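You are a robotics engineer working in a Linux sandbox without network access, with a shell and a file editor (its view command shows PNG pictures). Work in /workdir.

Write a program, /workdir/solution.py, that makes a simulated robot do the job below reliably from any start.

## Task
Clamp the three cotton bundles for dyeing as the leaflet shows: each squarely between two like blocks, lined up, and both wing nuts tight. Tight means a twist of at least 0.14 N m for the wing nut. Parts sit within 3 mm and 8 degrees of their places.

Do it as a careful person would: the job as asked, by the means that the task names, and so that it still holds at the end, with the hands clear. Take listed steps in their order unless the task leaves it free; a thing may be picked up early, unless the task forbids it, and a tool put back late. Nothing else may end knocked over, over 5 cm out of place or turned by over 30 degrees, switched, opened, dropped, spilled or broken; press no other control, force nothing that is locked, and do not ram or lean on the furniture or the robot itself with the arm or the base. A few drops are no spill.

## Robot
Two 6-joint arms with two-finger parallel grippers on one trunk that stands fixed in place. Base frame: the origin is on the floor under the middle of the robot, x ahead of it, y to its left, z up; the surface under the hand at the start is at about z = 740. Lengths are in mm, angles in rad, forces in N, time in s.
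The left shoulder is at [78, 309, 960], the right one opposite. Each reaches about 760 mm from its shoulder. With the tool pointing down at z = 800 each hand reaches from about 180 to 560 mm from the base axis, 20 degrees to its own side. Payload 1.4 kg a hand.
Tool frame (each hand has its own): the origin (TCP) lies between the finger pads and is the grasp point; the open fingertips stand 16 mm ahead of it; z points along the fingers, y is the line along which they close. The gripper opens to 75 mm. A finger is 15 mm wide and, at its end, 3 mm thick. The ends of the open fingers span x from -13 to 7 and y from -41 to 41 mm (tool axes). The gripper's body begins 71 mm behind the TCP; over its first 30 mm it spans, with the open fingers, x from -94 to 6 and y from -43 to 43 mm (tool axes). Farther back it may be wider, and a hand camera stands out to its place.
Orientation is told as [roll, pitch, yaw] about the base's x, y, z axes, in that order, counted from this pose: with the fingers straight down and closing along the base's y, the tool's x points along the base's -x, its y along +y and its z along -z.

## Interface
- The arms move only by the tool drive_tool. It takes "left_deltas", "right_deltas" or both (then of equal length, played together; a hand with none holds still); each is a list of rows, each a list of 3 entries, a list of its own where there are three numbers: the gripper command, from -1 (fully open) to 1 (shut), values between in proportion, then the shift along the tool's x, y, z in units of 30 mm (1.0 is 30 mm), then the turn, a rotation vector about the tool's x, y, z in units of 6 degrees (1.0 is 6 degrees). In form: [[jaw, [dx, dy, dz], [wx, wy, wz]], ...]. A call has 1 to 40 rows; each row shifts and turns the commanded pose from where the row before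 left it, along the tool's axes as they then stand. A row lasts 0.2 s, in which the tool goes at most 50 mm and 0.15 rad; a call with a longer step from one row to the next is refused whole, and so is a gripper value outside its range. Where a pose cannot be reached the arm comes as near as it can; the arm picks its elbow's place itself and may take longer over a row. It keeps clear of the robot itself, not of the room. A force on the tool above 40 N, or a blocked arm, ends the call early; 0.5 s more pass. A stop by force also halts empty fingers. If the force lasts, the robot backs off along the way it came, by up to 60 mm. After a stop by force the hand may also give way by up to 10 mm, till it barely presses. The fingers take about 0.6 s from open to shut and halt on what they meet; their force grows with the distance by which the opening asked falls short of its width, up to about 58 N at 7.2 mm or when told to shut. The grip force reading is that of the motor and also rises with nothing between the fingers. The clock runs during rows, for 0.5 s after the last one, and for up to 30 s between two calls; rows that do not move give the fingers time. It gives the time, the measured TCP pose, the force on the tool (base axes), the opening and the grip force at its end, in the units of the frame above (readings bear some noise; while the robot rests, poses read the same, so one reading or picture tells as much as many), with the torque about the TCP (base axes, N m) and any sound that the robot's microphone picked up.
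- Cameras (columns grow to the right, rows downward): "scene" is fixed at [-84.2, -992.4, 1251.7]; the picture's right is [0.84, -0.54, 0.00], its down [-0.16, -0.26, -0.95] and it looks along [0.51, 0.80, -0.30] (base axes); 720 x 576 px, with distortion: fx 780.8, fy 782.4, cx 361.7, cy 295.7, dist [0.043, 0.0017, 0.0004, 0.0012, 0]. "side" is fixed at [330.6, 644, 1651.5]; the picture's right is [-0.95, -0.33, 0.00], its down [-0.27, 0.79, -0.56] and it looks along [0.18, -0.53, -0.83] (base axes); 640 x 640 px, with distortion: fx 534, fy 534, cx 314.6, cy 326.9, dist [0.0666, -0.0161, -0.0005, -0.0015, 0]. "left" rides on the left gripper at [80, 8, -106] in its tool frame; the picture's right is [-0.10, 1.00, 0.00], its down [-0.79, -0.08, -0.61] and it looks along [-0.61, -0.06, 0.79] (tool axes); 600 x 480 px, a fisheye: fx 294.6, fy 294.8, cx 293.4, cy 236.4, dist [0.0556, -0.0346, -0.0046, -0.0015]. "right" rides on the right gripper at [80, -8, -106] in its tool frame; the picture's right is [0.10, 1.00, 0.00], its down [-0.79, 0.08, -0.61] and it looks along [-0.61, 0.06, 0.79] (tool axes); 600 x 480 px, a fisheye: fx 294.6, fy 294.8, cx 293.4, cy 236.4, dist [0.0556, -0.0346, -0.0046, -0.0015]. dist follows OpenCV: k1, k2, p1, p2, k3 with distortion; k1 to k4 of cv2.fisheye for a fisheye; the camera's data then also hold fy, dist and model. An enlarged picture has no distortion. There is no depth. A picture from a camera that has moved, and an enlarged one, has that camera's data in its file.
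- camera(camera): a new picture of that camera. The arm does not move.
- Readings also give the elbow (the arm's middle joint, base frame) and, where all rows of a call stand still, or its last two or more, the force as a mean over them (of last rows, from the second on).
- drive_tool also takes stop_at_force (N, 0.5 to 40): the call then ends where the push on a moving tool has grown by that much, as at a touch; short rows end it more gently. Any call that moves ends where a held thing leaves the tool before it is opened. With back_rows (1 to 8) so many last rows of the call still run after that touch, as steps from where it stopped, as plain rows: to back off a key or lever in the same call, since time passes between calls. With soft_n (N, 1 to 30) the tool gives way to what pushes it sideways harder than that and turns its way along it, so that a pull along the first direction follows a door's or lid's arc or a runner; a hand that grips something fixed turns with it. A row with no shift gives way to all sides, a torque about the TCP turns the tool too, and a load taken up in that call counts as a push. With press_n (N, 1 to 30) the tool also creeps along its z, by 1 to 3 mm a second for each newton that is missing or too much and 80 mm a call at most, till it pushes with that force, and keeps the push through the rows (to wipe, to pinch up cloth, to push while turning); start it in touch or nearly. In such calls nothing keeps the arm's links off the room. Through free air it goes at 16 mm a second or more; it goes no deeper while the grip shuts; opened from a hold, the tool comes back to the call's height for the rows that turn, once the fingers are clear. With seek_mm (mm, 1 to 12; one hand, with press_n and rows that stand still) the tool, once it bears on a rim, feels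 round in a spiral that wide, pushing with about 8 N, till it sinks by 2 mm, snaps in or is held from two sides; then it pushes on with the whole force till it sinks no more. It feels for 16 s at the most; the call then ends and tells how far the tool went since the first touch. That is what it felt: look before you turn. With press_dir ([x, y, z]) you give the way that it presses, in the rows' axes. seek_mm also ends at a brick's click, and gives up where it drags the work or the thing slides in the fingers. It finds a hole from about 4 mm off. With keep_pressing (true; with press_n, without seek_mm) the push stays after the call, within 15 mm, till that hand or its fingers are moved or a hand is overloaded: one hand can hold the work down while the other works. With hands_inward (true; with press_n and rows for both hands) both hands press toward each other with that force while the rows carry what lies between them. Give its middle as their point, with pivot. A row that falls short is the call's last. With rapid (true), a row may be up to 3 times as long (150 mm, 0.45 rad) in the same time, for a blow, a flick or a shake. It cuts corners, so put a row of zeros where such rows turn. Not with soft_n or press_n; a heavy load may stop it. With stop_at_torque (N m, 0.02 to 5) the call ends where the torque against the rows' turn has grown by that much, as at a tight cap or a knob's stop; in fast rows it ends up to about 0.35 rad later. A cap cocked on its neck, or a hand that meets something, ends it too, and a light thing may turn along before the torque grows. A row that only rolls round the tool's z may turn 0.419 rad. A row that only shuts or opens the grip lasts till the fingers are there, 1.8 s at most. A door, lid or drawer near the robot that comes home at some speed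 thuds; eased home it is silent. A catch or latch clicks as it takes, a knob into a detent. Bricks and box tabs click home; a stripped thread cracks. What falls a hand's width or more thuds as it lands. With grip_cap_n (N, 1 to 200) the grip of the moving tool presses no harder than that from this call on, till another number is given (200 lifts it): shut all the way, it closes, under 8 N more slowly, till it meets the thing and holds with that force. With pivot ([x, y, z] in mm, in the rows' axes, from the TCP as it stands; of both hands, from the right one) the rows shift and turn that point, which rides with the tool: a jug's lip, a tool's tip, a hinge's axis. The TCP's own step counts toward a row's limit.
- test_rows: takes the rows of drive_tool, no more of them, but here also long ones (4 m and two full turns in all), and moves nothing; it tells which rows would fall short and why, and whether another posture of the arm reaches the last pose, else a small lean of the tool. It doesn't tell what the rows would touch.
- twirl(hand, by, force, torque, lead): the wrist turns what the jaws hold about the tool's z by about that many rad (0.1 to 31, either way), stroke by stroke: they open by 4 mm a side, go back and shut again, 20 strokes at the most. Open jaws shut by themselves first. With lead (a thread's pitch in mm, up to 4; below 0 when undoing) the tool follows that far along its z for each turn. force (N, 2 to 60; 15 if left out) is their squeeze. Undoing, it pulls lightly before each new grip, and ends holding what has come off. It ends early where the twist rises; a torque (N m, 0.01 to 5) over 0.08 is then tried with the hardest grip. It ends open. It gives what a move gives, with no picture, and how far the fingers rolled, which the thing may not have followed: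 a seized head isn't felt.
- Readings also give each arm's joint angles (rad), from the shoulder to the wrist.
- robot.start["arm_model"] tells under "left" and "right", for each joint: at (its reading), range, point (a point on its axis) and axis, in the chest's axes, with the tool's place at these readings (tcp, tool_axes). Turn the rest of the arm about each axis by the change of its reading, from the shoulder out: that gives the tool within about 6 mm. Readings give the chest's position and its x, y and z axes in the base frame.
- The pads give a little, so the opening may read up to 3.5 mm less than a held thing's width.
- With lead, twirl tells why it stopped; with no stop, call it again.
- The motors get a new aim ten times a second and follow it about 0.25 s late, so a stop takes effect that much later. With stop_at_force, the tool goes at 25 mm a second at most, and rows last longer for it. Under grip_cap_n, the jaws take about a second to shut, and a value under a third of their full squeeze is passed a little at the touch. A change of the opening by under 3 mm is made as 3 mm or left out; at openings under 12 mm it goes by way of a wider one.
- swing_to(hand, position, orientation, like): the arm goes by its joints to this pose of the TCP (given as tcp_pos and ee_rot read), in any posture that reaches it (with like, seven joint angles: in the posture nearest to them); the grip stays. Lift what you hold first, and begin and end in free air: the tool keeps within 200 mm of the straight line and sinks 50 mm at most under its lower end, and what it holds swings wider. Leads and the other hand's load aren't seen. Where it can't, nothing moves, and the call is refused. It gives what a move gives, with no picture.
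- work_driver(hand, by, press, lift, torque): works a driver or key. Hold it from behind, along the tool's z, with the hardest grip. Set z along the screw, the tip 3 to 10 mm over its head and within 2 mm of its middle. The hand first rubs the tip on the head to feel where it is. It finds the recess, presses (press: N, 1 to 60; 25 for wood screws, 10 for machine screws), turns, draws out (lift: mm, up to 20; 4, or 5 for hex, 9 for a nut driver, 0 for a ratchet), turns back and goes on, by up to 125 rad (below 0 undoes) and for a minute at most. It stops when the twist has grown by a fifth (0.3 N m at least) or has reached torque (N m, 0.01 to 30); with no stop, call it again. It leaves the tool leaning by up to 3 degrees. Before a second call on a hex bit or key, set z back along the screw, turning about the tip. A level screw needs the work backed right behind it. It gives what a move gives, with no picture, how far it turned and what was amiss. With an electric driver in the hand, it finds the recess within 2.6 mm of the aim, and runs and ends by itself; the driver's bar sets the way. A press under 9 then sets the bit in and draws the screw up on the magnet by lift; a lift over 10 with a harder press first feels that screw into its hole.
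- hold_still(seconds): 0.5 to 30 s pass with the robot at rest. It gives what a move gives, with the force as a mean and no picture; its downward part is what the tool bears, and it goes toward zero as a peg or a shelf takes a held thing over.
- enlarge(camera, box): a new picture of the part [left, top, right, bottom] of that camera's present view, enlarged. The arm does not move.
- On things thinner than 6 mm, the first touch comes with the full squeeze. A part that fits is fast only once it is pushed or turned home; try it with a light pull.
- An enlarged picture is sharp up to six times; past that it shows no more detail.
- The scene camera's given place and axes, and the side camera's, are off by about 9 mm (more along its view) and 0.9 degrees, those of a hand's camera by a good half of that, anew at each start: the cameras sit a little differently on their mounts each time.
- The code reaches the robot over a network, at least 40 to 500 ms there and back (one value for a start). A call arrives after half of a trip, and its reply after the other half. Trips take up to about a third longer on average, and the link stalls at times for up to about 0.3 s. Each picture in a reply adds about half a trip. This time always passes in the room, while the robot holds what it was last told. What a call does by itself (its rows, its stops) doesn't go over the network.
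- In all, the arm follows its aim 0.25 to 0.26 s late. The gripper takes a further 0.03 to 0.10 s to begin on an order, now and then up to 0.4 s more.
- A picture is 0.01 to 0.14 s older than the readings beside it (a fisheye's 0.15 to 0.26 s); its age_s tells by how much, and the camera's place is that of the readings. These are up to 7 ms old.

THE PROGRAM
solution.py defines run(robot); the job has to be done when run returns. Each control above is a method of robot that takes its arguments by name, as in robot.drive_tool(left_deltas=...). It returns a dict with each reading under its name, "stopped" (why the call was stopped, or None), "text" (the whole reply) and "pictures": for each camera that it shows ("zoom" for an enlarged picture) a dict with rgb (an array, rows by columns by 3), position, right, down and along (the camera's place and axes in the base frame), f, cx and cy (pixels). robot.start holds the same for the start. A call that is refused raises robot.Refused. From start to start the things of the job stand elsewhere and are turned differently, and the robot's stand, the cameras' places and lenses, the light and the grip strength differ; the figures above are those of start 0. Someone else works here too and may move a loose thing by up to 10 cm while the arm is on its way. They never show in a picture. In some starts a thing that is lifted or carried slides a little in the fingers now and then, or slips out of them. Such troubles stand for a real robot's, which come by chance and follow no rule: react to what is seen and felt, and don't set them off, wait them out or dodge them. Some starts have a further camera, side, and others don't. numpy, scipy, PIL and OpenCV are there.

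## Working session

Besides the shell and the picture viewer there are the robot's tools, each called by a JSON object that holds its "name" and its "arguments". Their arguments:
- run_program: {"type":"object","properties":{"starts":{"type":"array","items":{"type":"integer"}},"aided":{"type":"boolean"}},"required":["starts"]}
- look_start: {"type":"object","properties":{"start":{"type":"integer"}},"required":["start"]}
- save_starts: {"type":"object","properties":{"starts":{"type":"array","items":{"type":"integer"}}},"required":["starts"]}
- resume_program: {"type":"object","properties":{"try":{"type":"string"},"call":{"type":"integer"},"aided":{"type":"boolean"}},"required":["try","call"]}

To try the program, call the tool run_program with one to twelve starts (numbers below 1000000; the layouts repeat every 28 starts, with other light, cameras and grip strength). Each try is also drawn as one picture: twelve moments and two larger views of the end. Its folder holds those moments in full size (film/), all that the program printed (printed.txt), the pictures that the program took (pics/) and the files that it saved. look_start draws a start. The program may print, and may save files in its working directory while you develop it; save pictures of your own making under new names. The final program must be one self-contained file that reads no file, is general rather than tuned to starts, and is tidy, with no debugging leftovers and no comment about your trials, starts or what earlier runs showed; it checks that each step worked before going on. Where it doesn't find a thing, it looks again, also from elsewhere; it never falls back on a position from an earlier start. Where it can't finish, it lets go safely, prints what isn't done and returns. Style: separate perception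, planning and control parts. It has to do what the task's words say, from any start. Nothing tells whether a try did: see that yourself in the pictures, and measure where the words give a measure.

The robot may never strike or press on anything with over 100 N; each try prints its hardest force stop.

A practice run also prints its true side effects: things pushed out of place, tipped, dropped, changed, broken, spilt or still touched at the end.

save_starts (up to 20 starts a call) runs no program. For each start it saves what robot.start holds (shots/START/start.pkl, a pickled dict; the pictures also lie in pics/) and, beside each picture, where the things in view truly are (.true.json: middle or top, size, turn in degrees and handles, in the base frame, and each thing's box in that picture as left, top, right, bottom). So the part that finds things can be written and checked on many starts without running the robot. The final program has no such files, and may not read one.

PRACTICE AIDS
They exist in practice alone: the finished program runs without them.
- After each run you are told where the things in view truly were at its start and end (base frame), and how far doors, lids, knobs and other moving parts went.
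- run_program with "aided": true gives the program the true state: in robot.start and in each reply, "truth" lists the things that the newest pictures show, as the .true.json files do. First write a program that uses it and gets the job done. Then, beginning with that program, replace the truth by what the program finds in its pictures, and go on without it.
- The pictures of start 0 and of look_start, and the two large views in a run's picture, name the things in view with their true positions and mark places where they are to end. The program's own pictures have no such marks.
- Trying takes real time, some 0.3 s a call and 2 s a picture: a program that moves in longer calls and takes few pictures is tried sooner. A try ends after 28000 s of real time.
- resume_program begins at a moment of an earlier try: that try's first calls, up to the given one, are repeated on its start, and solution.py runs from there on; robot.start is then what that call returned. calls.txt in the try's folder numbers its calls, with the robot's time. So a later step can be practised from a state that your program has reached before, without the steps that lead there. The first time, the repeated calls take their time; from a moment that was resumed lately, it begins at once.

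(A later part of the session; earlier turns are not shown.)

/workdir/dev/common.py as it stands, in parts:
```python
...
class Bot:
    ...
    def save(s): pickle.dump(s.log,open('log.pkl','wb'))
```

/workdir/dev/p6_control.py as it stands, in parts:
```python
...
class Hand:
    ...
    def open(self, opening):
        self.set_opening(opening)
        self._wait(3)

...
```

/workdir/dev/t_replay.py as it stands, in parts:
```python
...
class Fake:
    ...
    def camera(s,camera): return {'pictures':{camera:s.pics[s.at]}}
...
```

{"name": "run_program", "arguments": {"starts": [100,101,102,103,104,105,106,107,108,109,110,111]}}

```text
start 100: the program ran to its end; ended at 1235 s after 642 calls; force stops 0; side effects: none; picture: runs/049_start100/film.png
truly, at the start (base frame, mm): dye clamp base middle [407.0, 151.0, 784.0], turned -75.0 degrees; round resist block middle [296.0, 253.0, 748.0], turned -99.0 degrees; round resist block middle [460.0, 444.0, 748.0], turned -107.0 degrees; folded cotton bundle middle [468.0, -59.0, 750.0], turned -38.0 degrees; square resist block middle [310.0, 347.0, 748.0], turned -100.0 degrees; square resist block middle [432.0, 558.0, 748.0], turned -124.0 degrees; folded cotton bundle middle [394.0, -169.0, 750.0], turned -118.0 degrees; triangle resist block middle [349.0, 481.0, 748.0], turned -73.0 degrees; triangle resist block middle [385.0, 371.0, 748.0], turned 3.0 degrees; folded cotton bundle middle [370.0, -302.0, 750.0], turned -113.0 degrees; clamp bar middle [575.0, 74.0, 746.0], turned 103.0 degrees; wing nut middle [318.0, -29.0, 750.0], turned -179.0 degrees; wing nut middle [307.0, -160.0, 750.0], turned -45.0 degrees
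truly, at the end (base frame, mm): dye clamp base middle [407.0, 149.0, 784.0], turned -78.0 degrees; round resist block middle [390.0, 223.0, 796.0], turned -78.0 degrees; round resist block middle [391.0, 223.0, 760.0], turned 177.0 degrees; folded cotton bundle middle [391.0, 223.0, 778.0], turned -79.0 degrees; square resist block middle [406.0, 148.0, 796.0], turned -168.0 degrees; square resist block middle [406.0, 148.0, 760.0], turned -168.0 degrees; folded cotton bundle middle [423.0, 75.0, 778.0], turned -78.0 degrees; triangle resist block middle [418.0, 69.0, 796.0], turned 162.0 degrees; triangle resist block middle [425.0, 75.0, 760.0], turned -78.0 degrees; folded cotton bundle middle [406.0, 149.0, 778.0], turned -78.0 degrees; clamp bar middle [406.0, 149.0, 810.0], turned 102.0 degrees; wing nut middle [380.0, 276.0, 826.0], turned -81.0 degrees; wing nut middle [433.0, 21.0, 826.0], turned -38.0 degrees; centre medallion middle [355.0, -715.0, 744.0], turned -90.0 degrees; red fabric petal middle [301.0, -815.0, 746.0], turned -88.0 degrees
The three bundles are clamped and both wing nuts are tight.

start 101: the program ran to its end; ended at 1536 s after 731 calls; force stops 0; side effects: none; picture: runs/049_start101/film.png
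truly, at the start (base frame, mm): dye clamp base middle [477.0, 258.0, 784.0], turned 129.0 degrees; round resist block middle [378.0, 462.0, 748.0], turned -80.0 degrees; round resist block middle [590.0, 552.0, 748.0], turned -119.0 degrees; folded cotton bundle middle [574.0, 12.0, 750.0], turned 7.0 degrees; square resist block middle [491.0, 569.0, 748.0], turned -90.0 degrees; square resist block middle [625.0, 613.0, 748.0], turned 81.0 degrees; folded cotton bundle middle [606.0, -117.0, 750.0], turned -83.0 degrees; triangle resist block middle [387.0, 660.0, 748.0], turned -54.0 degrees; triangle resist block middle [508.0, 457.0, 748.0], turned -74.0 degrees; folded cotton bundle middle [504.0, -215.0, 750.0], turned -67.0 degrees; clamp bar middle [664.0, 343.0, 746.0], turned -94.0 degrees; wing nut middle [400.0, 61.0, 750.0], turned -155.0 degrees; wing nut middle [343.0, -76.0, 750.0], turned -69.0 degrees
truly, at the end (base frame, mm): dye clamp base middle [430.0, 230.0, 784.0], turned 107.0 degrees; round resist block middle [451.0, 157.0, 760.0], turned 174.0 degrees; round resist block middle [451.0, 156.0, 796.0], turned -156.0 degrees; folded cotton bundle middle [407.0, 302.0, 778.0], turned -74.0 degrees; square resist block middle [430.0, 229.0, 760.0], turned -74.0 degrees; square resist block middle [430.0, 229.0, 796.0], turned 106.0 degrees; folded cotton bundle middle [430.0, 229.0, 778.0], turned -74.0 degrees; triangle resist block middle [416.0, 299.0, 796.0], turned -134.0 degrees; triangle resist block middle [416.0, 299.0, 760.0], turned -134.0 degrees; folded cotton bundle middle [450.0, 157.0, 778.0], turned -164.0 degrees; clamp bar middle [429.0, 230.0, 810.0], turned -74.0 degrees; wing nut middle [393.0, 354.0, 826.0],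 turned 3.0 degrees; wing nut middle [467.0, 105.0, 826.0], turned -33.0 degrees; centre medallion middle [455.0, -615.0, 744.0], turned -90.0 degrees; red fabric petal middle [401.0, -715.0, 746.0], turned -88.0 degrees; blue fabric petal middle [506.0, -716.0, 746.0], turned -79.0 degrees
The three bundles are clamped and both wing nuts are tight.

start 102: the program ran to its end; ended at 1781 s after 819 calls; force stops 0; side effects: none; picture: runs/049_start102/film.png
truly, at the start (base frame, mm): dye clamp base middle [512.0, 139.0, 784.0], turned -71.0 degrees; round resist block middle [419.0, 327.0, 748.0], turned -88.0 degrees; round resist block middle [493.0, 372.0, 748.0], turned -147.0 degrees; folded cotton bundle middle [577.0, -90.0, 750.0], turned -164.0 degrees; square resist block middle [418.0, 420.0, 748.0], turned -54.0 degrees; square resist block middle [525.0, 453.0, 748.0], turned -18.0 degrees; folded cotton bundle middle [572.0, -182.0, 750.0], turned 84.0 degrees; triangle resist block middle [473.0, 573.0, 748.0], turned -51.0 degrees; triangle resist block middle [563.0, 373.0, 748.0], turned -76.0 degrees; folded cotton bundle middle [508.0, -279.0, 750.0], turned -99.0 degrees; clamp bar middle [638.0, 291.0, 746.0], turned 87.0 degrees; wing nut middle [484.0, -88.0, 750.0], turned -130.0 degrees; wing nut middle [432.0, -200.0, 750.0], turned -77.0 degrees
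truly, at the end (base frame, mm): dye clamp base middle [436.0, 136.0, 784.0], turned -107.0 degrees; round resist block middle [458.0, 209.0, 796.0], turned -82.0 degrees; round resist block middle [457.0, 209.0, 760.0], turned 77.0 degrees; folded cotton bundle middle [436.0, 136.0, 778.0], turned -17.0 degrees; square resist block middle [435.0, 136.0, 760.0], turned -107.0 degrees; square resist block middle [436.0, 136.0, 796.0], turned -16.0 degrees; folded cotton bundle middle [415.0, 62.0, 778.0], turned 163.0 degrees; triangle resist block middle [406.0, 60.0, 760.0], turned 133.0 degrees; triangle resist block middle [416.0, 61.0, 796.0], turned -107.0 degrees; folded cotton bundle middle [457.0, 210.0, 778.0], turned 163.0 degrees; clamp bar middle [436.0, 136.0, 810.0], turned 73.0 degrees; wing nut middle [398.0, 12.0, 826.0], turned -31.0 degrees; wing nut middle [473.0, 260.0, 826.0], turned -41.0 degrees; centre medallion middle [505.0, -715.0, 744.0], turned -90.0 degrees
The three bundles are clamped and both wing nuts are tight.

start 103: the program ran to its end; ended at 1317 s after 730 calls; force stops 0; side effects: none; picture: runs/049_start103/film.png
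truly, at the start (base frame, mm): dye clamp base middle [456.0, 139.0, 784.0], turned 54.0 degrees; round resist block middle [375.0, 326.0, 748.0], turned -115.0 degrees; round resist block middle [537.0, 459.0, 748.0], turned -126.0 degrees; folded cotton bundle middle [539.0, -82.0, 750.0], turned -112.0 degrees; square resist block middle [348.0, 395.0, 748.0], turned -99.0 degrees; square resist block middle [582.0, 529.0, 748.0], turned -134.0 degrees; folded cotton bundle middle [546.0, -184.0, 750.0], turned -70.0 degrees; triangle resist block middle [339.0, 492.0, 748.0], turned -72.0 degrees; triangle resist block middle [526.0, 370.0, 748.0], turned -94.0 degrees; folded cotton bundle middle [508.0, -317.0, 750.0], turned -85.0 degrees; clamp bar middle [639.0, -1.0, 746.0], turned 98.0 degrees; wing nut middle [374.0, -138.0, 750.0], turned -110.0 degrees; wing nut middle [454.0, -123.0, 750.0], turned 173.0 degrees
truly, at the end (base frame, mm): dye clamp base middle [458.0, 137.0, 784.0], turned 49.0 degrees; round resist block middle [407.0, 80.0, 760.0], turned -108.0 degrees; round resist block middle [408.0, 79.0, 796.0], turned -172.0 degrees; folded cotton bundle middle [508.0, 194.0, 778.0], turned -41.0 degrees; square resist block middle [458.0, 136.0, 760.0], turned -132.0 degrees; square resist block middle [458.0, 136.0, 796.0], turned 139.0 degrees; folded cotton bundle middle [407.0, 79.0, 778.0], turned -41.0 degrees; triangle resist block middle [517.0, 192.0, 760.0], turned -71.0 degrees; triangle resist block middle [517.0, 192.0, 796.0], turned -72.0 degrees; folded cotton bundle middle [457.0, 136.0, 778.0], turned -41.0 degrees; clamp bar middle [458.0, 137.0, 810.0], turned 49.0 degrees; wing nut middle [372.0, 39.0, 826.0],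 turned 42.0 degrees; wing nut middle [543.0, 235.0, 826.0], turned 79.0 degrees; centre medallion middle [405.0, -715.0, 744.0], turned -90.0 degrees; red fabric petal middle [351.0, -815.0, 746.0], turned -88.0 degrees
The three bundles are clamped and both wing nuts are tight.

start 104: the program ran to its end; ended at 1297 s after 615 calls; force stops 0; side effects: none; picture: runs/049_start104/film.png
truly, at the start (base frame, mm): dye clamp base middle [416.0, 49.0, 784.0], turned -60.0 degrees; round resist block middle [355.0, 260.0, 748.0], turned -62.0 degrees; round resist block middle [559.0, 358.0, 748.0], turned -84.0 degrees; folded cotton bundle middle [441.0, -152.0, 750.0], turned -115.0 degrees; square resist block middle [425.0, 399.0, 748.0], turned -54.0 degrees; square resist block middle [579.0, 472.0, 748.0], turned -87.0 degrees; folded cotton bundle middle [525.0, -172.0, 750.0], turned -66.0 degrees; triangle resist block middle [335.0, 482.0, 748.0], turned -21.0 degrees; triangle resist block middle [558.0, 256.0, 748.0], turned -71.0 degrees; folded cotton bundle middle [515.0, -341.0, 750.0], turned -101.0 degrees; clamp bar middle [611.0, 56.0, 746.0], turned -76.0 degrees; wing nut middle [348.0, -160.0, 750.0], turned -108.0 degrees; wing nut middle [371.0, -295.0, 750.0], turned -61.0 degrees
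truly, at the end (base frame, mm): dye clamp base middle [334.0, 45.0, 784.0], turned -95.0 degrees; round resist block middle [341.0, 120.0, 796.0], turned -69.0 degrees; round resist block middle [341.0, 121.0, 760.0], turned 168.0 degrees; folded cotton bundle middle [327.0, -30.0, 778.0], turned -96.0 degrees; square resist block middle [334.0, 44.0, 796.0], turned -96.0 degrees; square resist block middle [334.0, 45.0, 760.0], turned -96.0 degrees; folded cotton bundle middle [334.0, 45.0, 778.0], turned -5.0 degrees; triangle resist block middle [329.0, -31.0, 796.0], turned -95.0 degrees; triangle resist block middle [329.0, -30.0, 760.0], turned -95.0 degrees; folded cotton bundle middle [341.0, 120.0, 778.0], turned -6.0 degrees; clamp bar middle [333.0, 45.0, 810.0], turned -95.0 degrees; wing nut middle [322.0, -84.0, 826.0], turned -44.0 degrees; wing nut middle [346.0, 175.0, 826.0], turned -128.0 degrees; centre medallion middle [405.0, -765.0, 744.0], turned -90.0 degrees
The three bundles are clamped and both wing nuts are tight.

start 105: the program ran to its end; ended at 1575 s after 708 calls; force stops 0; side effects: none; picture: runs/049_start105/film.png
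truly, at the start (base frame, mm): dye clamp base middle [363.0, 205.0, 784.0], turned -81.0 degrees; round resist block middle [304.0, 409.0, 748.0], turned 117.0 degrees; round resist block middle [406.0, 547.0, 748.0], turned -23.0 degrees; folded cotton bundle middle [386.0, 5.0, 750.0], turned -101.0 degrees; square resist block middle [272.0, 519.0, 748.0], turned 111.0 degrees; square resist block middle [514.0, 560.0, 748.0], turned -133.0 degrees; folded cotton bundle middle [418.0, -101.0, 750.0], turned -79.0 degrees; triangle resist block middle [456.0, 649.0, 748.0], turned -36.0 degrees; triangle resist block middle [421.0, 445.0, 748.0], turned -55.0 degrees; folded cotton bundle middle [533.0, -161.0, 750.0], turned -105.0 degrees; clamp bar middle [524.0, 73.0, 746.0], turned 90.0 degrees; wing nut middle [277.0, -48.0, 750.0], turned -101.0 degrees; wing nut middle [341.0, -73.0, 750.0], turned -63.0 degrees
truly, at the end (base frame, mm): dye clamp base middle [353.0, 205.0, 784.0], turned -89.0 degrees; round resist block middle [351.0, 280.0, 796.0], turned 57.0 degrees; round resist block middle [352.0, 281.0, 760.0], turned -134.0 degrees; folded cotton bundle middle [352.0, 280.0, 778.0], turned -89.0 degrees; square resist block middle [353.0, 203.0, 796.0], turned 91.0 degrees; square resist block middle [353.0, 204.0, 760.0], turned -179.0 degrees; folded cotton bundle middle [353.0, 205.0, 778.0], turned 1.0 degrees; triangle resist block middle [348.0, 123.0, 760.0], turned 151.0 degrees; triangle resist block middle [358.0, 129.0, 796.0], turned -89.0 degrees; folded cotton bundle middle [355.0, 128.0, 778.0], turned 1.0 degrees; clamp bar middle [353.0, 204.0, 810.0], turned 91.0 degrees; wing nut middle [355.0, 75.0, 826.0], turned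 -168.0 degrees; wing nut middle [351.0, 335.0, 826.0], turned -46.0 degrees; centre medallion middle [355.0, -615.0, 744.0], turned -90.0 degrees; red fabric petal middle [301.0, -715.0, 746.0], turned -88.0 degrees; blue fabric petal middle [406.0, -716.0, 746.0], turned -79.0 degrees
The three bundles are clamped and both wing nuts are tight.

start 106: the program ran to its end; ended at 1482 s after 807 calls; force stops 0; side effects: none; picture: runs/049_start106/film.png
truly, at the start (base frame, mm): dye clamp base middle [455.0, 234.0, 784.0], turned 74.0 degrees; round resist block middle [399.0, 457.0, 748.0], turned -64.0 degrees; round resist block middle [600.0, 429.0, 748.0], turned -141.0 degrees; folded cotton bundle middle [474.0, 21.0, 750.0], turned 109.0 degrees; square resist block middle [497.0, 547.0, 748.0], turned -57.0 degrees; square resist block middle [369.0, 526.0, 748.0], turned 43.0 degrees; folded cotton bundle middle [579.0, -90.0, 750.0], turned -53.0 degrees; triangle resist block middle [454.0, 676.0, 748.0], turned -39.0 degrees; triangle resist block middle [533.0, 449.0, 748.0], turned -92.0 degrees; folded cotton bundle middle [377.0, -200.0, 750.0], turned -50.0 degrees; clamp bar middle [602.0, 192.0, 746.0], turned -100.0 degrees; wing nut middle [371.0, 2.0, 750.0], turned -99.0 degrees; wing nut middle [366.0, -92.0, 750.0], turned -97.0 degrees
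truly, at the end (base frame, mm): dye clamp base middle [461.0, 231.0, 784.0], turned 70.0 degrees; round resist block middle [435.0, 160.0, 760.0], turned -59.0 degrees; round resist block middle [435.0, 160.0, 796.0], turned -180.0 degrees; folded cotton bundle middle [434.0, 161.0, 778.0], turned -20.0 degrees; square resist block middle [461.0, 231.0, 760.0], turned -110.0 degrees; square resist block middle [461.0, 230.0, 796.0], turned -20.0 degrees; folded cotton bundle middle [486.0, 303.0, 778.0], turned 70.0 degrees; triangle resist block middle [495.0, 306.0, 796.0], turned -50.0 degrees; triangle resist block middle [495.0, 305.0, 760.0], turned -50.0 degrees; folded cotton bundle middle [460.0, 232.0, 778.0], turned -19.0 degrees; clamp bar middle [460.0, 232.0, 810.0], turned 70.0 degrees; wing nut middle [417.0, 109.0, 826.0], turned -29.0 degrees; wing nut middle [505.0, 354.0, 826.0], turned -102.0 degrees; centre medallion middle [405.0, -615.0, 744.0], turned -90.0 degrees; red fabric petal middle [351.0, -715.0, 746.0], turned -88.0 degrees; blue fabric petal middle [456.0, -716.0, 746.0], turned -79.0 degrees
The three bundles are clamped and both wing nuts are tight.

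start 107: the program ran to its end; ended at 1463 s after 718 calls; force stops 0; side effects: none; picture: runs/049_start107/film.png
truly, at the start (base frame, mm): dye clamp base middle [480.0, 111.0, 784.0], turned 179.0 degrees; round resist block middle [304.0, 324.0, 748.0], turned -33.0 degrees; round resist block middle [566.0, 400.0, 748.0], turned -125.0 degrees; folded cotton bundle middle [583.0, -3.0, 750.0], turned -129.0 degrees; square resist block middle [411.0, 363.0, 748.0], turned -106.0 degrees; square resist block middle [486.0, 553.0, 748.0], turned 14.0 degrees; folded cotton bundle middle [478.0, -151.0, 750.0], turned -74.0 degrees; triangle resist block middle [486.0, 640.0, 748.0], turned -178.0 degrees; triangle resist block middle [477.0, 328.0, 748.0], turned -80.0 degrees; folded cotton bundle middle [501.0, -225.0, 750.0], turned -88.0 degrees; clamp bar middle [474.0, 227.0, 746.0], turned 6.0 degrees; wing nut middle [484.0, -78.0, 750.0], turned 45.0 degrees; wing nut middle [307.0, -72.0, 750.0], turned -62.0 degrees
truly, at the end (base frame, mm): dye clamp base middle [408.0, -51.0, 784.0], turned 122.0 degrees; round resist block middle [448.0, -115.0, 796.0], turned -116.0 degrees; round resist block middle [448.0, -115.0, 760.0], turned 160.0 degrees; folded cotton bundle middle [368.0, 13.0, 778.0], turned -59.0 degrees; square resist block middle [407.0, -50.0, 796.0], turned -148.0 degrees; square resist block middle [407.0, -51.0, 760.0], turned -58.0 degrees; folded cotton bundle middle [407.0, -51.0, 778.0], turned -148.0 degrees; triangle resist block middle [366.0, 12.0, 796.0], turned 122.0 degrees; triangle resist block middle [375.0, 12.0, 760.0], turned -118.0 degrees; folded cotton bundle middle [449.0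, -114.0, 778.0], turned -148.0 degrees; clamp bar middle [407.0, -51.0, 810.0], turned -58.0 degrees; wing nut middle [477.0, -161.0, 826.0], turned -169.0 degrees; wing nut middle [339.0, 59.0, 826.0], turned 128.0 degrees; centre medallion middle [405.0, -665.0, 744.0], turned -90.0 degrees; red fabric petal middle [351.0, -765.0, 746.0], turned -88.0 degrees; blue fabric petal middle [456.0, -766.0, 746.0], turned -79.0 degrees
The three bundles are clamped and both wing nuts are tight.

start 108: the program ran to its end; ended at 1612 s after 802 calls; force stops 0; side effects: none; picture: runs/049_start108/film.png
truly, at the start (base frame, mm): dye clamp base middle [460.0, 92.0, 784.0], turned -14.0 degrees; round resist block middle [425.0, 319.0, 748.0], turned -108.0 degrees; round resist block middle [644.0, 371.0, 748.0], turned -138.0 degrees; folded cotton bundle middle [563.0, -86.0, 750.0], turned -122.0 degrees; square resist block middle [413.0, 397.0, 748.0], turned 52.0 degrees; square resist block middle [582.0, 453.0, 748.0], turned -98.0 degrees; folded cotton bundle middle [651.0, -180.0, 750.0], turned -71.0 degrees; triangle resist block middle [401.0, 470.0, 748.0], turned -59.0 degrees; triangle resist block middle [575.0, 360.0, 748.0], turned -116.0 degrees; folded cotton bundle middle [520.0, -260.0, 750.0], turned -125.0 degrees; clamp bar middle [673.0, 94.0, 746.0], turned -84.0 degrees; wing nut middle [493.0, -136.0, 750.0], turned -92.0 degrees; wing nut middle [376.0, -140.0, 750.0], turned -18.0 degrees
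truly, at the end (base frame, mm): dye clamp base middle [436.0, 258.0, 784.0], turned -63.0 degrees; round resist block middle [401.0, 326.0, 760.0], turned -162.0 degrees; round resist block middle [401.0, 325.0, 796.0], turned -126.0 degrees; folded cotton bundle middle [436.0, 258.0, 778.0], turned -153.0 degrees; square resist block middle [435.0, 257.0, 760.0], turned -153.0 degrees; square resist block middle [437.0, 258.0, 796.0], turned -63.0 degrees; folded cotton bundle middle [469.0, 191.0, 778.0], turned -153.0 degrees; triangle resist block middle [472.0, 191.0, 796.0], turned -62.0 degrees; triangle resist block middle [466.0, 182.0, 760.0], turned 177.0 degrees; folded cotton bundle middle [401.0, 326.0, 778.0], turned -154.0 degrees; clamp bar middle [435.0, 258.0, 810.0], turned -63.0 degrees; wing nut middle [495.0, 143.0, 826.0], turned -73.0 degrees; wing nut middle [376.0, 374.0, 826.0], turned 94.0 degrees; centre medallion middle [455.0, -715.0, 744.0], turned -90.0 degrees; red fabric petal middle [401.0, -815.0, 746.0], turned -88.0 degrees
The three bundles are clamped and both wing nuts are tight.

start 109: the program ran to its end; ended at 1590 s after 778 calls; force stops 0; side effects: none; picture: runs/049_start109/film.png
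truly, at the start (base frame, mm): dye clamp base middle [517.0, 87.0, 784.0], turned -79.0 degrees; round resist block middle [412.0, 212.0, 748.0], turned -105.0 degrees; round resist block middle [446.0, 316.0, 748.0], turned -87.0 degrees; folded cotton bundle middle [614.0, -128.0, 750.0], turned -133.0 degrees; square resist block middle [502.0, 389.0, 748.0], turned -83.0 degrees; square resist block middle [683.0, 500.0, 748.0], turned -127.0 degrees; folded cotton bundle middle [569.0, -223.0, 750.0], turned -75.0 degrees; triangle resist block middle [506.0, 469.0, 748.0], turned -66.0 degrees; triangle resist block middle [536.0, 313.0, 748.0], turned -67.0 degrees; folded cotton bundle middle [677.0, -254.0, 750.0], turned -52.0 degrees; clamp bar middle [650.0, 165.0, 746.0], turned -90.0 degrees; wing nut middle [436.0, -149.0, 750.0], turned -103.0 degrees; wing nut middle [393.0, -262.0, 750.0], turned -52.0 degrees
truly, at the end (base frame, mm): dye clamp base middle [448.0, 142.0, 784.0], turned -103.0 degrees; round resist block middle [465.0, 217.0, 760.0], turned 163.0 degrees; round resist block middle [465.0, 216.0, 796.0], turned -118.0 degrees; folded cotton bundle middle [447.0, 142.0, 778.0], turned -13.0 degrees; square resist block middle [448.0, 142.0, 760.0], turned -103.0 degrees; square resist block middle [447.0, 142.0, 796.0], turned 168.0 degrees; folded cotton bundle middle [465.0, 217.0, 778.0], turned -14.0 degrees; triangle resist block middle [422.0, 64.0, 760.0], turned 137.0 degrees; triangle resist block middle [432.0, 67.0, 796.0], turned -103.0 degrees; folded cotton bundle middle [430.0, 69.0, 778.0], turned -13.0 degrees; clamp bar middle [448.0, 143.0, 810.0], turned 77.0 degrees; wing nut middle [418.0, 16.0, 826.0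], turned -77.0 degrees; wing nut middle [477.0, 269.0, 826.0], turned -65.0 degrees; centre medallion middle [505.0, -765.0, 744.0], turned -90.0 degrees
The three bundles are clamped and both wing nuts are tight.

start 110: the program ran to its end; ended at 1409 s after 671 calls; force stops 0; side effects: none; picture: runs/049_start110/film.png
truly, at the start (base frame, mm): dye clamp base middle [433.0, 333.0, 784.0], turned -145.0 degrees; round resist block middle [350.0, 509.0, 748.0], turned -52.0 degrees; round resist block middle [431.0, 606.0, 748.0], turned -3.0 degrees; folded cotton bundle middle [502.0, 93.0, 750.0], turned -92.0 degrees; square resist block middle [330.0, 604.0, 748.0], turned -48.0 degrees; square resist block middle [515.0, 662.0, 748.0], turned -60.0 degrees; folded cotton bundle middle [589.0, -35.0, 750.0], turned -89.0 degrees; triangle resist block middle [430.0, 708.0, 748.0], turned -1.0 degrees; triangle resist block middle [420.0, 532.0, 748.0], turned -81.0 degrees; folded cotton bundle middle [367.0, -144.0, 750.0], turned 157.0 degrees; clamp bar middle [461.0, 165.0, 746.0], turned 3.0 degrees; wing nut middle [411.0, 54.0, 750.0], turned -156.0 degrees; wing nut middle [306.0, -26.0, 750.0], turned -43.0 degrees
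truly, at the end (base frame, mm): dye clamp base middle [393.0, 374.0, 784.0], turned -125.0 degrees; round resist block middle [437.0, 437.0, 796.0], turned -54.0 degrees; round resist block middle [436.0, 436.0, 760.0], turned 11.0 degrees; folded cotton bundle middle [437.0, 437.0, 778.0], turned -35.0 degrees; square resist block middle [393.0, 374.0, 760.0], turned -125.0 degrees; square resist block middle [394.0, 373.0, 796.0], turned -35.0 degrees; folded cotton bundle middle [350.0, 312.0, 778.0], turned 55.0 degrees; triangle resist block middle [348.0, 320.0, 796.0], turned -4.0 degrees; triangle resist block middle [347.0, 320.0, 760.0], turned -5.0 degrees; folded cotton bundle middle [393.0, 374.0, 778.0], turned 145.0 degrees; clamp bar middle [394.0, 375.0, 810.0], turned 55.0 degrees; wing nut middle [468.0, 481.0, 826.0], turned 19.0 degrees; wing nut middle [318.0, 268.0, 826.0], turned 93.0 degrees; centre medallion middle [405.0, -565.0, 744.0], turned -90.0 degrees; red fabric petal middle [351.0, -665.0, 746.0], turned -88.0 degrees; blue fabric petal middle [456.0, -666.0, 746.0], turned -79.0 degrees
The three bundles are clamped and both wing nuts are tight.

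start 111: the program ran to its end; ended at 1369 s after 694 calls; force stops 0; side effects: none; picture: runs/049_start111/film.png
truly, at the start (base frame, mm): dye clamp base middle [517.0, 119.0, 784.0], turned 80.0 degrees; round resist block middle [357.0, 270.0, 748.0], turned 110.0 degrees; round resist block middle [533.0, 382.0, 748.0], turned 160.0 degrees; folded cotton bundle middle [392.0, -19.0, 750.0], turned -106.0 degrees; square resist block middle [394.0, 379.0, 748.0], turned -71.0 degrees; square resist block middle [496.0, 519.0, 748.0], turned -134.0 degrees; folded cotton bundle middle [556.0, -98.0, 750.0], turned -160.0 degrees; triangle resist block middle [384.0, 503.0, 748.0], turned -36.0 degrees; triangle resist block middle [460.0, 361.0, 748.0], turned -86.0 degrees; folded cotton bundle middle [525.0, -279.0, 750.0], turned -86.0 degrees; clamp bar middle [638.0, -119.0, 746.0], turned -90.0 degrees; wing nut middle [465.0, -94.0, 750.0], turned -130.0 degrees; wing nut middle [330.0, -207.0, 750.0], turned -65.0 degrees
truly, at the end (base frame, mm): dye clamp base middle [481.0, 127.0, 784.0], turned 60.0 degrees; round resist block middle [443.0, 61.0, 760.0], turned -174.0 degrees; folded cotton bundle middle [481.0, 127.0, 778.0], turned -120.0 degrees; square resist block middle [480.0, 127.0, 760.0], turned -120.0 degrees; square resist block middle [481.0, 127.0, 796.0], turned 151.0 degrees; folded cotton bundle middle [519.0, 193.0, 778.0], turned -31.0 degrees; triangle resist block middle [528.0, 194.0, 796.0], turned -61.0 degrees; triangle resist block middle [527.0, 194.0, 760.0], turned -60.0 degrees; folded cotton bundle middle [444.0, 60.0, 778.0], turned -29.0 degrees; clamp bar middle [481.0, 128.0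, 810.0], turned -120.0 degrees; wing nut middle [545.0, 240.0, 826.0], turned -54.0 degrees; wing nut middle [417.0, 14.0, 826.0], turned 35.0 degrees; centre medallion middle [405.0, -765.0, 744.0], turned -90.0 degrees
The three bundles are clamped and both wing nuts are tight.
```

View /workdir/runs/049_start111/film.png

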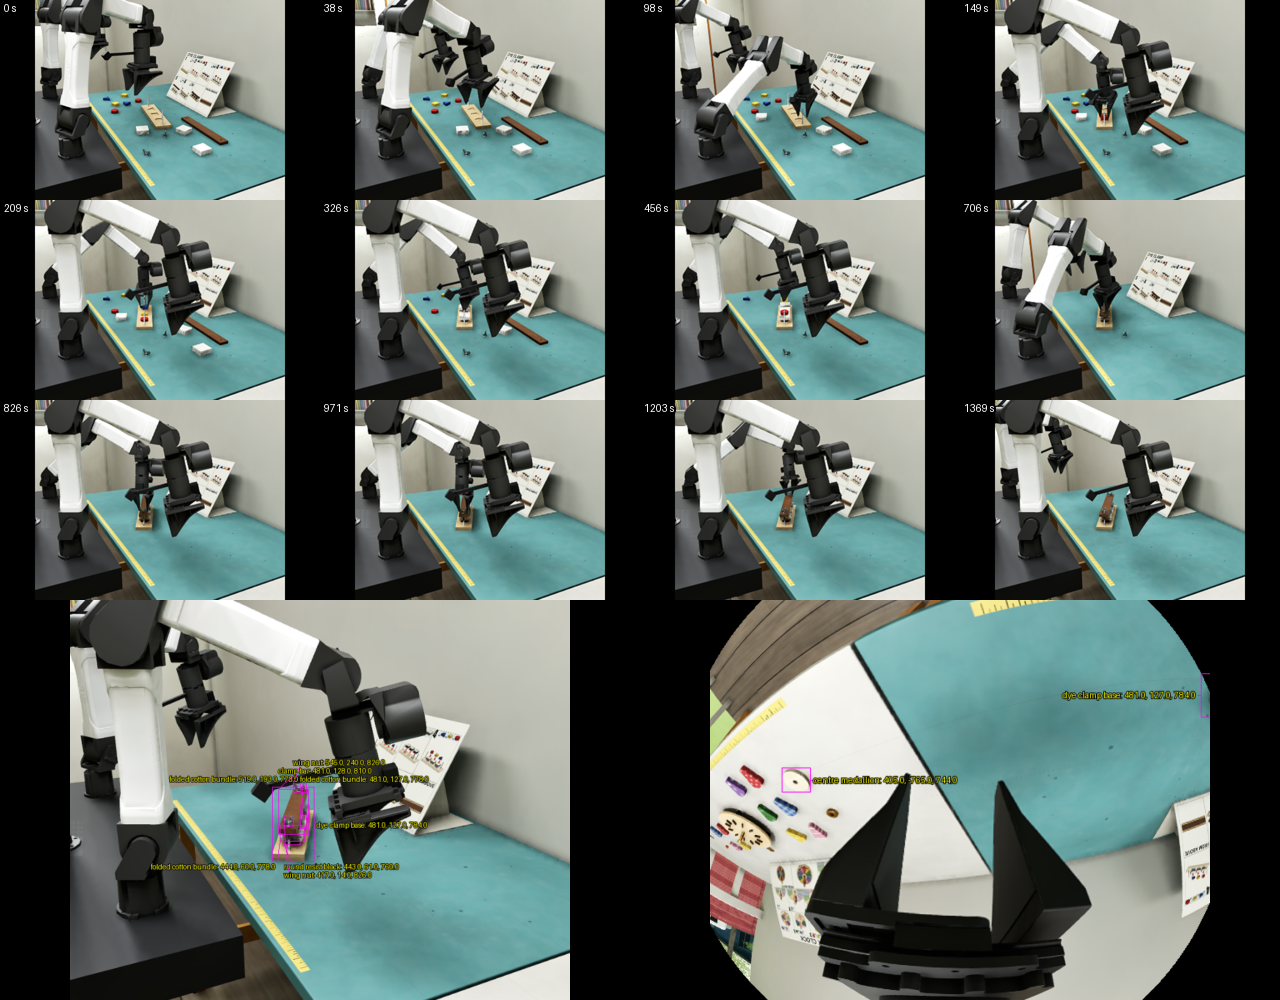

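```bash
cd /workdir && cp solution.py solution_049.py && ls runs/049_start111 runs/049_start111/film && tail -5 runs/049_start111/calls.txt && cat runs/049_start111/printed.txt
```

```text
runs/049_start111:
calls.txt
film
film.png
pics
printed.txt
solution.py

runs/049_start111/film:
00_0s.png
01_38s.png
02_98s.png
03_149s.png
04_209s.png
05_326s.png
06_456s.png
07_706s.png
08_826s.png
09_971s.png
10_1203s.png
11_1369s.png
690 1359.2 s enlarge
691 1361.5 s drive_tool
692 1363.3 s drive_tool
693 1367.5 s drive_tool
694 1369.2 s drive_tool
The three bundles are clamped and both wing nuts are tight.
```

```bash
cd /workdir && ls runs/049_start111/pics | grep png | tail -150 | tr '\n' ' '; grep -c camera runs/049_start111/calls.txt; grep " camera" runs/049_start111/calls.txt | tail -12
```

```text
297_left.png 301_zoom.png 304_left.png 305_zoom.png 307_left.png 308_zoom.png 310_left.png 311_zoom.png 314_left.png 315_zoom.png 317_left.png 322_zoom.png 324_left.png 325_zoom.png 327_left.png 328_zoom.png 330_left.png 331_zoom.png 333_left.png 334_zoom.png 336_left.png 337_zoom.png 339_left.png 340_zoom.png 342_left.png 343_zoom.png 346_left.png 347_zoom.png 350_left.png 351_zoom.png 354_right.png 364_right.png 366_right.png 371_zoom.png 374_zoom.png 375_zoom.png 377_zoom.png 378_zoom.png 380_zoom.png 381_zoom.png 384_zoom.png 385_zoom.png 387_zoom.png 388_zoom.png 390_zoom.png 391_zoom.png 393_zoom.png 394_zoom.png 396_zoom.png 397_zoom.png 399_zoom.png 400_zoom.png 403_zoom.png 404_zoom.png 406_zoom.png 407_zoom.png 409_zoom.png 410_zoom.png 412_zoom.png 413_zoom.png 415_zoom.png 416_zoom.png 420_zoom.png 421_zoom.png 424_zoom.png 425_zoom.png 427_right.png 428_zoom.png 432_zoom.png 434_right.png 435_zoom.png 437_right.png 438_zoom.png 440_right.png 441_zoom.png 443_right.png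 444_zoom.png 450_right.png 451_zoom.png 456_left.png 457_zoom.png 461_zoom.png 463_left.png 464_zoom.png 466_left.png 467_zoom.png 470_left.png 471_zoom.png 473_left.png 474_zoom.png 479_left.png 480_zoom.png 484_zoom.png 486_zoom.png 488_zoom.png 494_zoom.png 496_zoom.png 501_zoom.png 503_zoom.png 510_zoom.png 512_zoom.png 517_zoom.png 519_zoom.png 525_zoom.png 527_zoom.png 532_zoom.png 534_zoom.png 539_zoom.png 542_zoom.png 547_zoom.png 549_zoom.png 554_zoom.png 556_zoom.png 562_zoom.png 564_zoom.png 583_zoom.png 585_zoom.png 597_zoom.png 599_zoom.png 601_zoom.png 603_zoom.png 605_zoom.png 607_zoom.png 611_zoom.png 613_zoom.png 615_zoom.png 621_zoom.png 623_zoom.png 628_zoom.png 630_zoom.png 636_zoom.png 638_zoom.png 644_zoom.png 646_zoom.png 651_zoom.png 653_zoom.png 658_zoom.png 660_zoom.png 666_zoom.png 668_zoom.png 673_zoom.png 675_zoom.png 694_zoom.png 697_zoom.png 717_zoom.png 719_zoom.png 739_zoom.png 741_zoom.png 748_zoom.png 750_zoom.png 99
380 675.7 s camera
387 688.7 s camera
390 691.5 s camera
393 694.3 s camera
396 697.1 s camera
402 709.6 s camera
408 726.4 s camera
415 740.4 s camera
418 743.0 s camera
421 745.8 s camera
424 748.5 s camera
430 761.1 s camera
```

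```bash
cd /workdir && python - <<'EOF'
from PIL import Image
d='runs/049_start111/pics/'
fs=['354_right.png','444_zoom.png','450_right.png','479_left.png','603_zoom.png','750_zoom.png']
W=Image.new('RGB',(1500,800))
for i,f in enumerate(fs):
    im=Image.open(d+f).convert('RGB'); im.thumbnail((500,400)); W.paste(im,(500*(i%3),400*(i//3)))
W.save('m.png')
EOF
```

```text
(no output)
```

View /workdir/m.png

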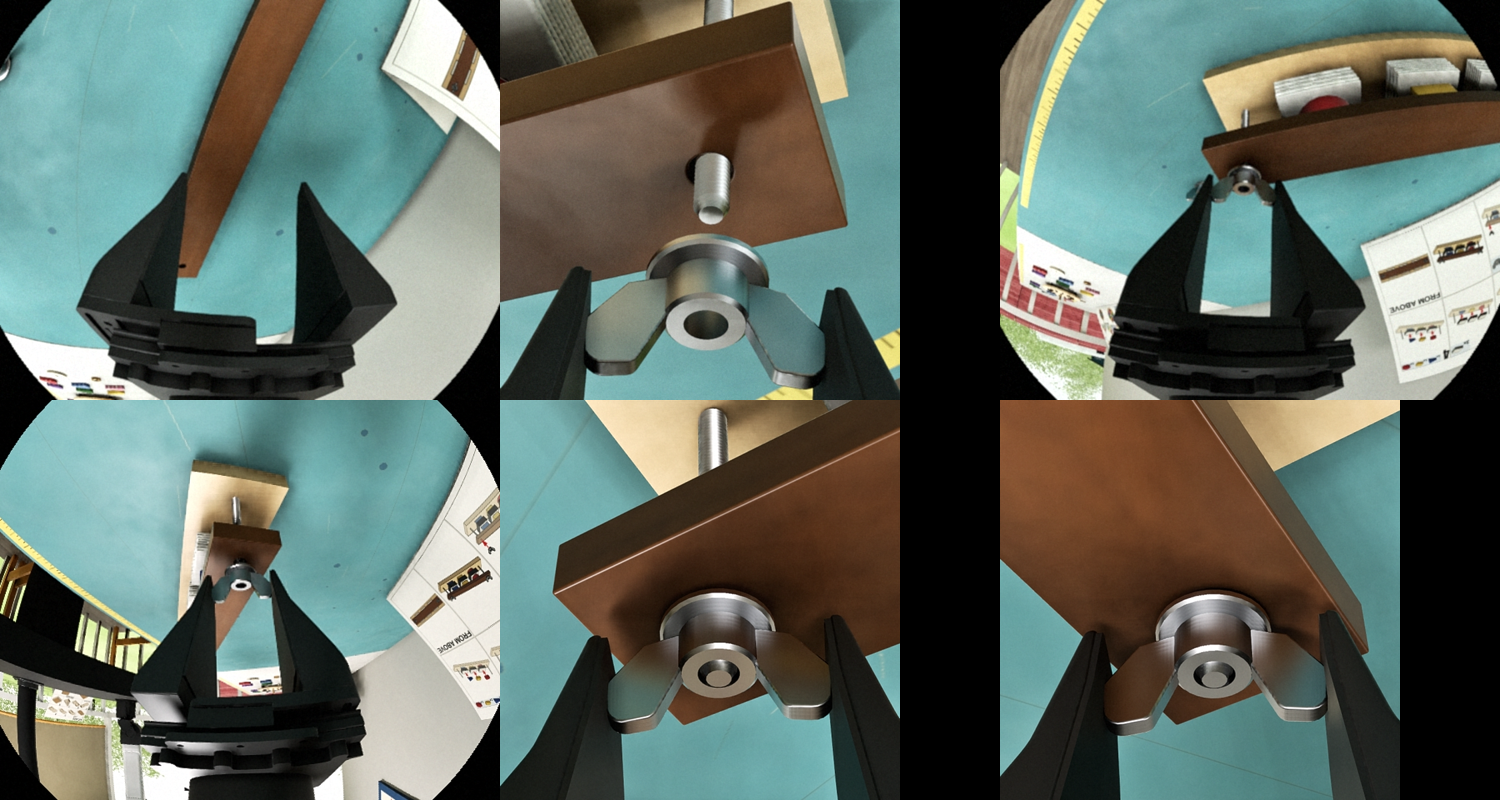

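```bash
cd /workdir/dev && cat > verify.py <<'EOF'
"""verify.py FILE : lines 'start | base x y yaw | r x y z yaw ; s ... ; t ... ; b ... ; B(bar) ... ; n ...'"""
import sys, numpy as np
D=np.pi/180
for l in open(sys.argv[1]):
    if not l.strip(): continue
    st,base,rest=l.split('|'); bx,by,byaw=map(float,base.split())
    P=[(p.split()[0],*map(float,p.split()[1:])) for p in rest.split(';')]
    def rel(k,x,y,yaw,a):
        if k=='t': x,y=x-6.25*np.cos((yaw+90)*D),y-6.25*np.sin((yaw+90)*D)
        c,s=np.cos(a*D),np.sin(a*D); return np.array([c*(x-bx)+s*(y-by),-s*(x-bx)+c*(y-by)])
    r=[p for p in P if p[0]=='r'][0]
    a=byaw if rel('r',r[1],r[2],0,byaw)[0]<0 else byaw+180
    # the rounded base yaw is refined by the two nuts, which stand on its studs
    N=sorted([rel('n',p[1],p[2],0,a) for p in P if p[0]=='n'],key=lambda v:v[0]); d=N[1]-N[0]
    a+=np.clip(np.arctan2(d[1],d[0])/D,-.5,.5)
    out=[];worst=0;wy=0
    for k,x,y,z,yaw in P:
        v=rel(k,x,y,yaw,a)
        goal={'r':(-76,0),'s':(0,0),'t':(76,-4),'B':(0,0),'b':(76*round(v[0]/76),0),'n':(130*np.sign(v[0]),0)}[k]
        sym={'r':0,'s':90,'t':120,'B':180,'b':90,'n':0}[k]
        e=np.hypot(*(v-goal)); dy=abs((yaw-a+sym/2)%sym-sym/2) if sym else 0
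        zok=z in {'r':(760,796),'s':(760,796),'t':(760,796),'b':(778,),'B':(810,),'n':(826,)}[k]
        worst=max(worst,e);wy=max(wy,dy); out.append('%s%s%.1f%s'%(k,'^' if z==796 else '',e,'' if zok else ' Z!'))
    print(st.strip(),len(P),'parts worst %.1f mm %.1f deg'%(worst,wy),' '.join(out))
EOF
cat > end049.txt <<'EOF'
100|407 149 -78|r 390 223 796 -78;r 391 223 760 177;b 391 223 778 -79;s 406 148 796 -168;s 406 148 760 -168;b 423 75 778 -78;t 418 69 796 162;t 425 75 760 -78;b 406 149 778 -78;B 406 149 810 102;n 380 276 826 0;n 433 21 826 0
101|430 230 107|r 451 157 760 0;r 451 156 796 0;b 407 302 778 -74;s 430 229 760 -74;s 430 229 796 106;b 430 229 778 -74;t 416 299 796 -134;t 416 299 760 -134;b 450 157 778 -164;B 429 230 810 -74;n 393 354 826 0;n 467 105 826 0
102|436 136 -107|r 458 209 796 0;r 457 209 760 0;b 436 136 778 -17;s 435 136 760 -107;s 436 136 796 -16;b 415 62 778 163;t 406 60 760 133;t 416 61 796 -107;b 457 210 778 163;B 436 136 810 73;n 398 12 826 0;n 473 260 826 0
103|458 137 49|r 407 80 760 0;r 408 79 796 0;b 508 194 778 -41;s 458 136 760 -132;s 458 136 796 139;b 407 79 778 -41;t 517 192 760 -71;t 517 192 796 -72;b 457 136 778 -41;B 458 137 810 49;n 372 39 826 0;n 543 235 826 0
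104|334 45 -95|r 341 120 796 0;r 341 121 760 0;b 327 -30 778 -96;s 334 44 796 -96;s 334 45 760 -96;b 334 45 778 -5;t 329 -31 796 -95;t 329 -30 760 -95;b 341 120 778 -6;B 333 45 810 -95;n 322 -84 826 0;n 346 175 826 0
105|353 205 -89|r 351 280 796 0;r 352 281 760 0;b 352 280 778 -89;s 353 203 796 91;s 353 204 760 -179;b 353 205 778 1;t 348 123 760 151;t 358 129 796 -89;b 355 128 778 1;B 353 204 810 91;n 355 75 826 0;n 351 335 826 0
106|461 231 70|r 435 160 760 0;r 435 160 796 0;b 434 161 778 -20;s 461 231 760 -110;s 461 230 796 -20;b 486 303 778 70;t 495 306 796 -50;t 495 305 760 -50;b 460 232 778 -19;B 460 232 810 70;n 417 109 826 0;n 505 354 826 0
107|408 -51 122|r 448 -115 796 0;r 448 -115 760 0;b 368 13 778 -59;s 407 -50 796 -148;s 407 -51 760 -58;b 407 -51 778 -148;t 366 12 796 122;t 375 12 760 -118;b 449 -114 778 -148;B 407 -51 810 -58;n 477 -161 826 0;n 339 59 826 0
108|436 258 -63|r 401 326 760 0;r 401 325 796 0;b 436 258 778 -153;s 435 257 760 -153;s 437 258 796 -63;b 469 191 778 -153;t 472 191 796 -62;t 466 182 760 177;b 401 326 778 -154;B 435 258 810 -63;n 495 143 826 0;n 376 374 826 0
109|448 142 -103|r 465 217 760 0;r 465 216 796 0;b 447 142 778 -13;s 448 142 760 -103;s 447 142 796 168;b 465 217 778 -14;t 422 64 760 137;t 432 67 796 -103;b 430 69 778 -13;B 448 143 810 77;n 418 16 826 0;n 477 269 826 0
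110|393 374 -125|r 437 437 796 0;r 436 436 760 0;b 437 437 778 -35;s 393 374 760 -125;s 394 373 796 -35;b 350 312 778 55;t 348 320 796 -4;t 347 320 760 -5;b 393 374 778 145;B 394 375 810 55;n 468 481 826 0;n 318 268 826 0
111|481 127 60|r 443 61 760 0;b 481 127 778 -120;s 480 127 760 -120;s 481 127 796 151;b 519 193 778 -31;t 528 194 796 -61;t 527 194 760 -60;b 444 60 778 -29;B 481 128 810 -120;n 545 240 826 0;n 417 14 826 0
EOF
python verify.py end049.txt; cat m_none.py
```

```text
100 12 parts worst 1.8 mm 0.7 deg r^1.6 r0.7 b0.7 s^1.4 s1.4 b0.7 t^1.8 t0.3 b1.0 B1.0 n0.6 n0.9
101 12 parts worst 1.7 mm 0.6 deg r0.7 r^1.3 b1.6 s1.0 s^1.0 b1.0 t^0.9 t0.9 b1.7 B1.0 n0.6 n0.4
102 12 parts worst 1.6 mm 0.8 deg r^0.3 r1.0 b0.0 s1.0 s^0.0 b1.6 t0.4 t^1.6 b1.6 B0.0 n0.6 n0.8
103 12 parts worst 1.7 mm 0.9 deg r1.1 r^0.7 b0.3 s1.0 s^1.0 b1.3 t1.7 t^1.6 b1.4 B0.0 n0.5 n0.5
104 12 parts worst 1.0 mm 0.7 deg r^0.7 r0.3 b0.7 s^1.0 s0.0 b0.0 t^0.3 t0.9 b0.7 B1.0 n0.4 n0.6
105 12 parts worst 2.0 mm 0.1 deg r^1.3 r0.2 b1.0 s^2.0 s1.0 b0.0 t1.0 t^1.6 b1.3 B1.0 n0.0 n0.0
106 12 parts worst 2.0 mm 0.8 deg r0.6 r^0.6 b2.0 s0.0 s^1.0 b0.8 t^0.8 t0.3 b1.4 B1.4 n0.4 n0.7
107 12 parts worst 1.6 mm 1.1 deg r^0.5 r0.5 b0.5 s^1.4 s1.0 b1.0 t^0.4 t1.6 b1.5 B1.0 n0.2 n0.2
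108 12 parts worst 1.9 mm 1.3 deg r0.5 r^0.6 b0.0 s1.4 s^1.0 b1.9 t^0.9 t1.0 b0.5 B1.0 n0.8 n0.6
109 12 parts worst 1.3 mm 1.1 deg r1.0 r^0.3 b1.0 s0.0 s^1.0 b1.0 t0.7 t^1.1 b1.3 B1.0 n0.8 n0.7
110 12 parts worst 1.6 mm 1.2 deg r^0.9 r0.8 b0.9 s0.0 s^1.4 b0.8 t^1.6 t0.6 b0.0 B1.4 n0.7 n0.3
111 11 parts worst 1.0 mm 1.5 deg r0.6 b0.0 s1.0 s^0.0 b0.6 t^0.6 t0.4 b1.0 B1.0 n0.1 n0.1
def main(job):
    job.scene.robot.camera(camera='scene')
```

```bash
cd /workdir && cat > solution.py <<'EOF'
import numpy as np
def run(robot):
    r = robot.swing_to(hand='left', position=[300, 120, 900], orientation=[0, -0.45, -0.45])
    for cam in ('left', 'scene'):
        r = robot.camera(camera=cam)
        T = r['truth']; T = T['things'] if isinstance(T, dict) else T
        print(cam, [(t['name'], t['centre'], t['yaw']) for t in T if 'round' in t['name'] or 'base' in t['name']])
EOF
ls runs/048_start66/*.pkl runs/048_start57/*.pkl runs/048_start63/*.pkl | grep state | sort | awk -F/ '{a[$2]=$0} END{for(k in a) print a[k]}'; grep -n "def screw" -A32 dev/p6_control.py
```

```text
runs/048_start63/state_0658.pkl
runs/048_start66/state_0709.pkl
runs/048_start57/state_0920.pkl
102:    def screw(self, axis, angle, advance, sideways=(0.0, 0.0)):
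103-        """Turn clockwise about the upright line through a point, which meanwhile sinks and shifts sideways.
104-
105-        Gives the angle turned, and the torque against it.  A sharp rise of the torque ends the turn.
106-        """
107-        start, shares = self.arm.pose, np.linspace(0, 1, 1 + math.ceil(abs(angle) / 0.12))[1:]
108-        guard = {'stop_at_torque': 0.15} if abs(angle) > 0.5 else {}
109-        with contextlib.suppress(Trouble):
110-            self.drive([level_pose(*axis + share * np.r_[sideways, -advance], -share * angle) @ shift(*-axis) @ start
111-                        for share in shares], rest=3, **guard)
112-        turned = wrap(tool_yaw(start) - tool_yaw(self.arm.pose) - angle / 2) + angle / 2
113-        return turned, self.reply[self.arm.name + '_wrist_torque'][2]
114-
115-    def set_opening(self, opening):
116-        """The fingers go to this opening during the next move."""
117-        self.jaw = 1 - 2 * opening / WIDEST_OPENING
118-
119-    def open(self, opening):
120-        self.set_opening(opening)
121-        self._wait(3)
122-
123-    def close(self, force):
124-        """Shut the fingers with this force; gives the width of what they hold."""
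125-        self.jaw = 1.0
126-        self._wait(6, grip_cap_n=force)
127-        return self.arm.opening
128-
129-    def parked(self):
130-        azimuth, radius = self.arm.polar(self.arm.pose[:3, 3])
131-        return azimuth * self.arm.side > 0 and self.arm.pose[2, 3] > TABLE_Z + 150
132-
133-    def park(self):
134-        azimuth = 25 * DEG * self.arm.side
```

{"name": "resume_program", "arguments": {"try": "049_start111", "call": 694, "aided": true}}

```text
start 111: the program ran to its end; ended at 1371 s after 3 calls; force stops 0; side effects: none; picture: runs/050_start111/film.png
truly, at the start (base frame, mm): dye clamp base middle [517.0, 119.0, 784.0], turned 80.0 degrees; round resist block middle [357.0, 270.0, 748.0], turned 110.0 degrees; round resist block middle [533.0, 382.0, 748.0], turned 160.0 degrees; folded cotton bundle middle [392.0, -19.0, 750.0], turned -106.0 degrees; square resist block middle [394.0, 379.0, 748.0], turned -71.0 degrees; square resist block middle [496.0, 519.0, 748.0], turned -134.0 degrees; folded cotton bundle middle [556.0, -98.0, 750.0], turned -160.0 degrees; triangle resist block middle [384.0, 503.0, 748.0], turned -36.0 degrees; triangle resist block middle [460.0, 361.0, 748.0], turned -86.0 degrees; folded cotton bundle middle [525.0, -279.0, 750.0], turned -86.0 degrees; clamp bar middle [638.0, -119.0, 746.0], turned -90.0 degrees; wing nut middle [465.0, -94.0, 750.0], turned -130.0 degrees; wing nut middle [330.0, -207.0, 750.0], turned -65.0 degrees
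truly, at the end (base frame, mm): dye clamp base middle [481.0, 127.0, 784.0], turned 60.0 degrees; round resist block middle [444.0, 61.0, 796.0], turned 68.0 degrees; round resist block middle [443.0, 61.0, 760.0], turned -174.0 degrees; folded cotton bundle middle [481.0, 127.0, 778.0], turned -120.0 degrees; square resist block middle [480.0, 127.0, 760.0], turned -120.0 degrees; square resist block middle [481.0, 127.0, 796.0], turned 151.0 degrees; folded cotton bundle middle [519.0, 193.0, 778.0], turned -31.0 degrees; triangle resist block middle [528.0, 194.0, 796.0], turned -61.0 degrees; triangle resist block middle [527.0, 194.0, 760.0], turned -60.0 degrees; folded cotton bundle middle [444.0, 60.0, 778.0], turned -29.0 degrees; clamp bar middle [481.0, 128.0, 810.0], turned -120.0 degrees; wing nut middle [545.0, 240.0, 826.0], turned -54.0 degrees; wing nut middle [417.0, 14.0, 826.0], turned 35.0 degrees; centre medallion middle [405.0, -765.0, 744.0], turned -90.0 degrees
left [('dye clamp base', [481.0, 127.0, 784.0], 60.0), ('round resist block', [444.0, 61.0, 796.0], 68.0), ('round resist block', [443.0, 61.0, 760.0], -174.0)]
scene [('dye clamp base', [481.0, 127.0, 784.0], 60.0), ('round resist block', [444.0, 61.0, 796.0], 68.0), ('round resist block', [443.0, 61.0, 760.0], -174.0)]
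```

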